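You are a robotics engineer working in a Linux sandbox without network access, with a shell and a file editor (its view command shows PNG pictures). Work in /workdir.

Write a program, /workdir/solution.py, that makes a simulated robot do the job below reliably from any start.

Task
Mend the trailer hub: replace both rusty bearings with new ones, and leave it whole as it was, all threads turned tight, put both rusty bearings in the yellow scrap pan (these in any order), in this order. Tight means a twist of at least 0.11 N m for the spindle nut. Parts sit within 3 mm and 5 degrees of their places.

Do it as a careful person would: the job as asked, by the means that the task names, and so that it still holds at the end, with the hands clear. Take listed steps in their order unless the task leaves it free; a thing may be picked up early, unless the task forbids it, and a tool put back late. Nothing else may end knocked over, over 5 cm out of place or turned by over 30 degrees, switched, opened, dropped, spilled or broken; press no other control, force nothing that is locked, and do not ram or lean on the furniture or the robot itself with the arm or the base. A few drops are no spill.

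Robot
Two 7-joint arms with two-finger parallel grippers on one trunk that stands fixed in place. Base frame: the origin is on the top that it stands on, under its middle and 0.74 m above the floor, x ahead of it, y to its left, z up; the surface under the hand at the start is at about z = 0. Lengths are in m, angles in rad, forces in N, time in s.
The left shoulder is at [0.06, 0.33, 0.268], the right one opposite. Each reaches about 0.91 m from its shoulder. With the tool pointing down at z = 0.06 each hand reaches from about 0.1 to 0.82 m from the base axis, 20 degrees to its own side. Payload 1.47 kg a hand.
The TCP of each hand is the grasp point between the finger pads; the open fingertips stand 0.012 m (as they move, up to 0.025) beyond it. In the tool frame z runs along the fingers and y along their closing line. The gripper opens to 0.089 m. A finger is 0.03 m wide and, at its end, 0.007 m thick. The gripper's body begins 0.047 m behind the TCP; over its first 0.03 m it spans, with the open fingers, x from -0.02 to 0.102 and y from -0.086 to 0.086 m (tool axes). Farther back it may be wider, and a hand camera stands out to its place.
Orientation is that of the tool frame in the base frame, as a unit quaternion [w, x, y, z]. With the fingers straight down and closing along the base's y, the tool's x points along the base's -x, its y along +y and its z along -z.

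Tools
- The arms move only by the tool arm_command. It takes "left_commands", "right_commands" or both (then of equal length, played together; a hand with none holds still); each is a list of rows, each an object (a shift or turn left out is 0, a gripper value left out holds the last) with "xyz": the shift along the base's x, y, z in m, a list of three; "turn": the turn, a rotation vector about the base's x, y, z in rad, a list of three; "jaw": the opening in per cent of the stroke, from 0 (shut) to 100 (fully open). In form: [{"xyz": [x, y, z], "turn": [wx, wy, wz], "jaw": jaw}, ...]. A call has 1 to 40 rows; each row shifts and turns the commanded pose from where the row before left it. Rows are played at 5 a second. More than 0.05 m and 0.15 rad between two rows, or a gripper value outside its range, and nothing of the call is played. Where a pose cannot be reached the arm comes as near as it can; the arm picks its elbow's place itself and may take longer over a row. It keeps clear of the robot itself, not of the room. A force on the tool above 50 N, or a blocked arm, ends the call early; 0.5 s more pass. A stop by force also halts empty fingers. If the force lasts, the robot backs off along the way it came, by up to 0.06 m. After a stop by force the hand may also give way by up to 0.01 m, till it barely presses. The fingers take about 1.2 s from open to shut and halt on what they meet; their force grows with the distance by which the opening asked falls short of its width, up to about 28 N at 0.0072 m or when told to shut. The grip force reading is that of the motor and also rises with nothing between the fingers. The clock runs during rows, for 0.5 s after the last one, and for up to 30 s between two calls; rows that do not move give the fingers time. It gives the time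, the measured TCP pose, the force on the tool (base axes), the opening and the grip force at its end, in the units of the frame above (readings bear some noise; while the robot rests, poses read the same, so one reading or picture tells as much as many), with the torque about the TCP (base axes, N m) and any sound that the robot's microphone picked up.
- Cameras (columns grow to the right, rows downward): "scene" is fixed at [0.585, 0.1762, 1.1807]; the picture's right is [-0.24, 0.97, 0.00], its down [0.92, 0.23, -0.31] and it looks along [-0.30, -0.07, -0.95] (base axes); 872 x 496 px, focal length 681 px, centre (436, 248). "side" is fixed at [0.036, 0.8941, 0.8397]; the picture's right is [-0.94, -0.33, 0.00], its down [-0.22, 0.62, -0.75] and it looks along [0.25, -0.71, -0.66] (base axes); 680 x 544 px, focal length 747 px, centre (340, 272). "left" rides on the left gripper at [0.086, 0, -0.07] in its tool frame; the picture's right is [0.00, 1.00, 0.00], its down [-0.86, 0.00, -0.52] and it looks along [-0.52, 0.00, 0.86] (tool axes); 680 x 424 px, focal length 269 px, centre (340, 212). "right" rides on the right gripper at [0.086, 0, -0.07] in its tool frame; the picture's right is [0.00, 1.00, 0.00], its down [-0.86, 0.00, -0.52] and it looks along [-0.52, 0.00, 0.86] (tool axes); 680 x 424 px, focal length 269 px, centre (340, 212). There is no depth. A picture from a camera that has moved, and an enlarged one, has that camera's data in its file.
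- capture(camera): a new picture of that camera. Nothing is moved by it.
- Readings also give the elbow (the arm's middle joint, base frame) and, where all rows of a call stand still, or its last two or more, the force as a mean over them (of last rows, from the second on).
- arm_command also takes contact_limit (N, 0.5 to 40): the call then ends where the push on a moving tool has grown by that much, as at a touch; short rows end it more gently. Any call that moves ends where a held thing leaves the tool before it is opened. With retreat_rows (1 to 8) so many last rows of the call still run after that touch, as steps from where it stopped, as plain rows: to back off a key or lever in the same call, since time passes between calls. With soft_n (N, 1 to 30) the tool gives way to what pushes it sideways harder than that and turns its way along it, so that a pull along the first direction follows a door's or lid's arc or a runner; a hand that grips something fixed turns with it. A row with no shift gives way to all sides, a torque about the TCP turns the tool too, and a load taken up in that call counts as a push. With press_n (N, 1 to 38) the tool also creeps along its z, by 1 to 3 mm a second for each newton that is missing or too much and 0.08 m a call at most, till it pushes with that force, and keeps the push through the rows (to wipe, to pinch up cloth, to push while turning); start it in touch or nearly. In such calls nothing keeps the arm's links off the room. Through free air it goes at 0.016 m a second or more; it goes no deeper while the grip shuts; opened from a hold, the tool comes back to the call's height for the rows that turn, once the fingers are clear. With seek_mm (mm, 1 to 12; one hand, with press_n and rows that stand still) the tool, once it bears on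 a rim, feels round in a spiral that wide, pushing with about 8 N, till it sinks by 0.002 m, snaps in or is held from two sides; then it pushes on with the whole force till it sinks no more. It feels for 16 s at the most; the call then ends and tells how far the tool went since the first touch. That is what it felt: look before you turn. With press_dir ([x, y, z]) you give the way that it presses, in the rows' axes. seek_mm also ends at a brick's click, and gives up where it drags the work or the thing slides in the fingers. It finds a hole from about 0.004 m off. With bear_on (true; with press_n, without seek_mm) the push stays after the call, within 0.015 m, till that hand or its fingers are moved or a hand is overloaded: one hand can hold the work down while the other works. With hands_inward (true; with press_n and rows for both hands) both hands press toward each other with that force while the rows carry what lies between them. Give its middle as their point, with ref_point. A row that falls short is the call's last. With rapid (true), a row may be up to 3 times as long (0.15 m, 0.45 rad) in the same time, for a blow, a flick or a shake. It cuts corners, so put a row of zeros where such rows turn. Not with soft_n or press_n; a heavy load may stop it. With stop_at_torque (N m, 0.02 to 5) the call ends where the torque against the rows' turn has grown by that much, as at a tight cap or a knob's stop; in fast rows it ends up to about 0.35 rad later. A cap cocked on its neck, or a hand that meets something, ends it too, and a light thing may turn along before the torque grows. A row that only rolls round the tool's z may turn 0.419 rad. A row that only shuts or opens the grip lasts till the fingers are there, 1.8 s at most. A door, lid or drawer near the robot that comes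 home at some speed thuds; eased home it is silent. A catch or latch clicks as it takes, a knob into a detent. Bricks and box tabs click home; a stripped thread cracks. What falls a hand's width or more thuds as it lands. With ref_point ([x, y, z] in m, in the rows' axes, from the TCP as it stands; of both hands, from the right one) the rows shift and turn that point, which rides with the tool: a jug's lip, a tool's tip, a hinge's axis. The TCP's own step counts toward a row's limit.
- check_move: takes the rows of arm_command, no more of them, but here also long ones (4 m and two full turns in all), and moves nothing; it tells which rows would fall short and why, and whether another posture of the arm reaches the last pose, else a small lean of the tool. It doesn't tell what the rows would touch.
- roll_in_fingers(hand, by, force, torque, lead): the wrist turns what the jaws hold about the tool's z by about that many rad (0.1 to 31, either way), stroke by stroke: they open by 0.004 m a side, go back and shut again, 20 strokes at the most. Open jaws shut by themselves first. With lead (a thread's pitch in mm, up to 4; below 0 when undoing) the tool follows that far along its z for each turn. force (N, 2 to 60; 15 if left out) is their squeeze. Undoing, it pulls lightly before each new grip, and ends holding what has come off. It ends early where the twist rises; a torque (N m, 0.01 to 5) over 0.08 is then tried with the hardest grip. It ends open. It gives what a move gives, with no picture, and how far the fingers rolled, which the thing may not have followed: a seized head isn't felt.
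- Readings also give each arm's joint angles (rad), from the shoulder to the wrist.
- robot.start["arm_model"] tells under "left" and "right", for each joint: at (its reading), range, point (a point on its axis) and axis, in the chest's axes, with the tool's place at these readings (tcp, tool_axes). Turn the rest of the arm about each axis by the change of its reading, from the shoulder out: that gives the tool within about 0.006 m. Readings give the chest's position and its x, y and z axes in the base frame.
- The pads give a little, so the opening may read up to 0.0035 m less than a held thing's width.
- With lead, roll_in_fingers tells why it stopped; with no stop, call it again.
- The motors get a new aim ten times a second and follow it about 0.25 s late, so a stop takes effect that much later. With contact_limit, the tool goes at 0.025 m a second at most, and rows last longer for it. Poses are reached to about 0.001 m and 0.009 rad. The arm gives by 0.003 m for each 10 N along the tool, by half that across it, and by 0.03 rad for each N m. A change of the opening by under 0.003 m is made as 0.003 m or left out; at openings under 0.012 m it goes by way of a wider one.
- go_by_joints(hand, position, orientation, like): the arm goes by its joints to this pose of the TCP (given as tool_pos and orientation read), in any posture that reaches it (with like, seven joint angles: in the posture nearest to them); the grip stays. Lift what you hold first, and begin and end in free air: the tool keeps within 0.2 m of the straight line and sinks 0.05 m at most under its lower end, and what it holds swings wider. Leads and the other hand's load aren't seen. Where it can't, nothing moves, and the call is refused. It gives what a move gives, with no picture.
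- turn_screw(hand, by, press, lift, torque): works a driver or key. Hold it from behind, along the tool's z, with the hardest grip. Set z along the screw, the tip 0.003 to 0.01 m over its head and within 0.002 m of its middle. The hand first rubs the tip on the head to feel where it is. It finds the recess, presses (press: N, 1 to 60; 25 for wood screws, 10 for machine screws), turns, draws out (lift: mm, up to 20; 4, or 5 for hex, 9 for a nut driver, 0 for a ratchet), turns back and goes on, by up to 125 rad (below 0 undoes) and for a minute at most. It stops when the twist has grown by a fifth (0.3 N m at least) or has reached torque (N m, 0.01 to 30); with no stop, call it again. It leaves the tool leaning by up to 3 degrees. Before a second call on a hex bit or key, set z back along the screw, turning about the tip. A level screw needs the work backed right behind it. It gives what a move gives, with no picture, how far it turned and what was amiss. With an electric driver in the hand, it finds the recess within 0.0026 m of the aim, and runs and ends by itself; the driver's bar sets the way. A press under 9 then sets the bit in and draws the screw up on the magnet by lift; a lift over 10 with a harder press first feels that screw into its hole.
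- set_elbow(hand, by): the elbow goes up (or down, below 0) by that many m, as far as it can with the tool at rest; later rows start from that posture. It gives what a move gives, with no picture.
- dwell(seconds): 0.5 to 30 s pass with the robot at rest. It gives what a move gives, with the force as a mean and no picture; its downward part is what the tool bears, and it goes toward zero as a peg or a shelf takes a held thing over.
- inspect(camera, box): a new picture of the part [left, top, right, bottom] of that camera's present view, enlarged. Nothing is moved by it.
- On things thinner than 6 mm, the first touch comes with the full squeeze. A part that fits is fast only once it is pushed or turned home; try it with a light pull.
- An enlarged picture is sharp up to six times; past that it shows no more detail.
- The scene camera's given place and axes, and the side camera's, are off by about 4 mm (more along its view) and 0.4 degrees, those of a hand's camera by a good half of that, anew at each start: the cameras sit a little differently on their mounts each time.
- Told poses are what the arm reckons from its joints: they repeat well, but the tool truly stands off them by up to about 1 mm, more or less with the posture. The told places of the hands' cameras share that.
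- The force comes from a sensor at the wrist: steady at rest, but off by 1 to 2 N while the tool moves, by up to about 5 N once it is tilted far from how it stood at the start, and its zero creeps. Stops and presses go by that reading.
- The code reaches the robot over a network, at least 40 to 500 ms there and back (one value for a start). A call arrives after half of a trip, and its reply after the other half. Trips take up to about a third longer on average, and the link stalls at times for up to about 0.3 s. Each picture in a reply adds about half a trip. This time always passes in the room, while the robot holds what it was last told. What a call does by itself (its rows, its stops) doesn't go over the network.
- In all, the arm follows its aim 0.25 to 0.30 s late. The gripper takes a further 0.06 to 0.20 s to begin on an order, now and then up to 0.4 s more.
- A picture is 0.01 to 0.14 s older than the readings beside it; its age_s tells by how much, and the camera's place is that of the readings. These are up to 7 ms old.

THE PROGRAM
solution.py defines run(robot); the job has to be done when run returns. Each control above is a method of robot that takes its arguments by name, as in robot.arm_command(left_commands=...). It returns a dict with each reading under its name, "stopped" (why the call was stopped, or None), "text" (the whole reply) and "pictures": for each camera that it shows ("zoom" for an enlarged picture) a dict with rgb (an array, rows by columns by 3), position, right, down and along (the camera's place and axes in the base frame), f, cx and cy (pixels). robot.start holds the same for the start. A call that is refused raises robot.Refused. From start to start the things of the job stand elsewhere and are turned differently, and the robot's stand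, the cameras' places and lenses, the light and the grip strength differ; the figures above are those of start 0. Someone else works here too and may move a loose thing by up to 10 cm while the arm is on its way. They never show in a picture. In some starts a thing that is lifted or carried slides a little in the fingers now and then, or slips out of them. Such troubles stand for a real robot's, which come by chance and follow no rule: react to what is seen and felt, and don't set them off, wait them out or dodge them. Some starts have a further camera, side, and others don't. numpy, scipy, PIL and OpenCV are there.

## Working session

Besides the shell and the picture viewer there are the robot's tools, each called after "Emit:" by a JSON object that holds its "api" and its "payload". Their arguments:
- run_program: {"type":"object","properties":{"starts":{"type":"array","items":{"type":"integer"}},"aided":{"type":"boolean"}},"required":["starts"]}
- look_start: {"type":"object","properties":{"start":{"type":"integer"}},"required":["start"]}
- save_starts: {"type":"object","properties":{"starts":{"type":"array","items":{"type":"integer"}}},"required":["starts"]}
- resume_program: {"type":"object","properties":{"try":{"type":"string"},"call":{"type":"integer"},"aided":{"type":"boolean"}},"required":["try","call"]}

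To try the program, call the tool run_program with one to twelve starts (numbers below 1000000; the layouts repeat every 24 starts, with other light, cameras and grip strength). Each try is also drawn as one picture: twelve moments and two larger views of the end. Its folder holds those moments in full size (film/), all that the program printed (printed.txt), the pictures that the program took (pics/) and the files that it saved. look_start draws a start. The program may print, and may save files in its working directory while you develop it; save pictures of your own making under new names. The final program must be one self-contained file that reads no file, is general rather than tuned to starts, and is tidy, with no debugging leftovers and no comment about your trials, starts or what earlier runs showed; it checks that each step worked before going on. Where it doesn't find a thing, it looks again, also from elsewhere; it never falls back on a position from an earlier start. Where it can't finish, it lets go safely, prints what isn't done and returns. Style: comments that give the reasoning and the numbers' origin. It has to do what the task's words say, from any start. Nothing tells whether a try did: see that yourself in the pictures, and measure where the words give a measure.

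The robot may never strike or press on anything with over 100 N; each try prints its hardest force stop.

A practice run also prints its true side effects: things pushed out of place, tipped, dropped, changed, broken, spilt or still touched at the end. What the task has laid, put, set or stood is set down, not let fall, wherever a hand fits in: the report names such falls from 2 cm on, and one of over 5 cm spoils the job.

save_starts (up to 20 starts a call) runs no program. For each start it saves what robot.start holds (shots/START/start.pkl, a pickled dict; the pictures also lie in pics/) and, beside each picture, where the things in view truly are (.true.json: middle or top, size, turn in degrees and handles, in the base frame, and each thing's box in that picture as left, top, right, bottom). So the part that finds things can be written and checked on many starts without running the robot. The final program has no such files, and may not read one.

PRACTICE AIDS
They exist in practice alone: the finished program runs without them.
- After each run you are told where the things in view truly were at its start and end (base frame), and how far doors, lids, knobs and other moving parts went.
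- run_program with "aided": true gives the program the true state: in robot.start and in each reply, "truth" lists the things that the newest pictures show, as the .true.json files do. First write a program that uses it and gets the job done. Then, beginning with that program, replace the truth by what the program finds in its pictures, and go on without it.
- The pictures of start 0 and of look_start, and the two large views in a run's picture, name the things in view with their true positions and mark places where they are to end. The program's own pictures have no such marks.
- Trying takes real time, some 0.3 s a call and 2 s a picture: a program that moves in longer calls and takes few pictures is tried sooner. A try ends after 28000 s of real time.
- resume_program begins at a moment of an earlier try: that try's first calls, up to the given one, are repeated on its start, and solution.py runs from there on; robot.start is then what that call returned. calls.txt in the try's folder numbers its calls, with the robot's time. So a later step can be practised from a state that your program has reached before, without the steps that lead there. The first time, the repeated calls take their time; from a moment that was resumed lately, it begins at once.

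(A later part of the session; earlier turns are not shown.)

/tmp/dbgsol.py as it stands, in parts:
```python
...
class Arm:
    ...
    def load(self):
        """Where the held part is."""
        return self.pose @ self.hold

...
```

View /tmp/hid2.png

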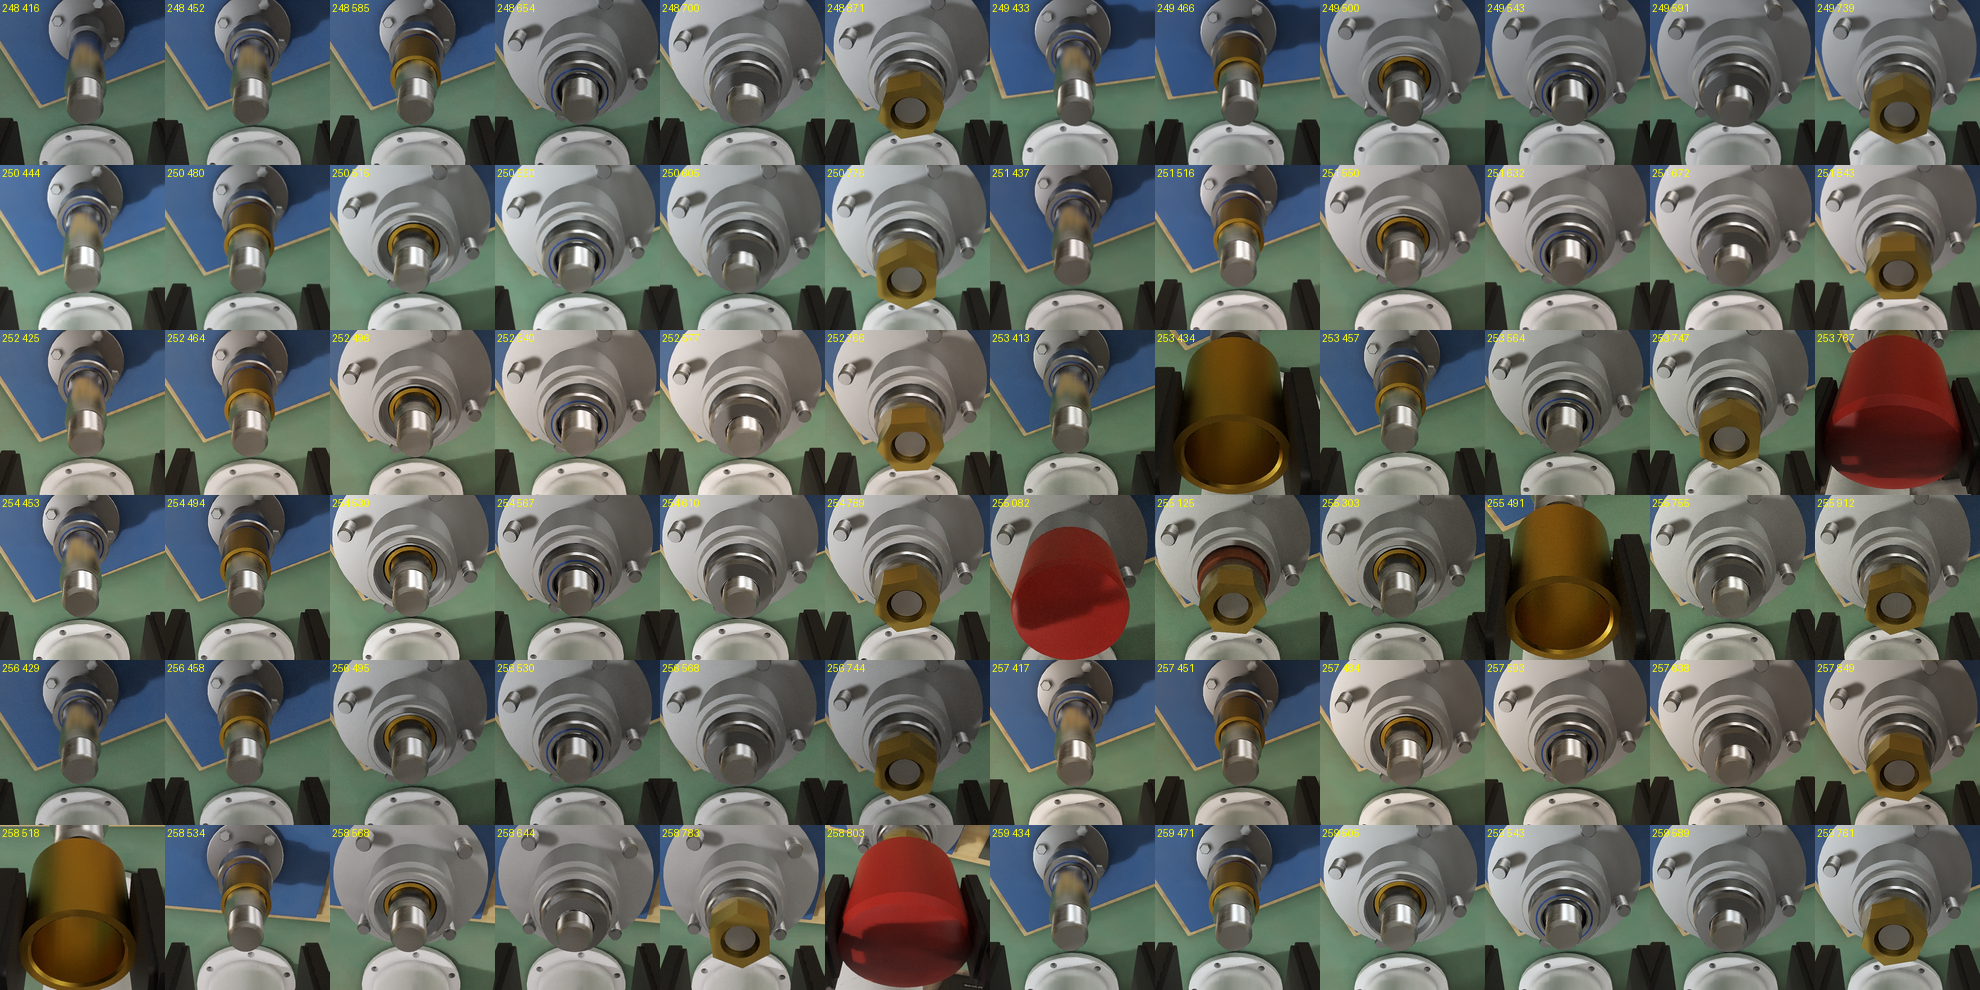

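```bash
cd /workdir; python3 - <<'EOF'
import glob,json,numpy as np
from PIL import Image, ImageDraw
sel=[('051_start255',491,760,0.25),('050_start240',582,700,0.35),('051_start253',564,660,0.25)]
ims=[]
for r,a,b,y in sel:
    for f in sorted(glob.glob(f'runs/{r}/pics/*.json')):
        n=int(f.split('/')[-1].split('_')[0])
        if 'true' in f or not a<n<=b: continue
        j=json.load(open(f)); p=np.array(j['position']); al=np.array(j['along'])
        t=p[:2]+al[:2]/np.linalg.norm(al[:2])*0.086
        if np.linalg.norm(t-[0.24,y])<0.015 and 0.25<p[2]<0.32:
            im=Image.open(f.replace('.json','.png')).convert('RGB'); w,h=im.size; m=min(w,h)
            im=im.crop(((w-m)//2,(h-m)//2,(w+m)//2,(h+m)//2)).resize((190,190),Image.LANCZOS)
            ImageDraw.Draw(im).text((2,2),f"{r[-3:]} {n}",fill=(255,255,0)); ims.append(im)
W=Image.new('RGB',(190*9,190*((len(ims)+8)//9)))
for i,im in enumerate(ims): W.paste(im,(i%9*190,i//9*190))
W.save('/tmp/hid3.png'); print(len(ims))
EOF
```

```text
24
```

View /tmp/hid3.png

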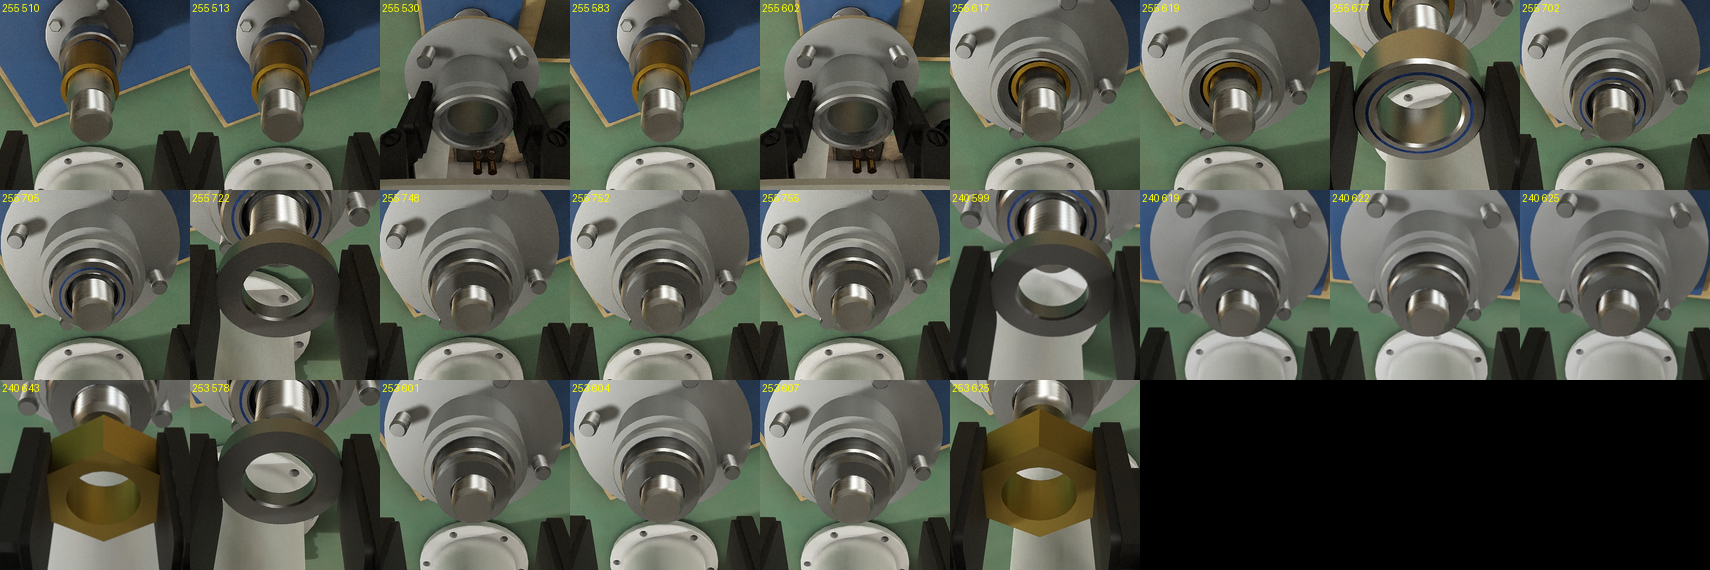

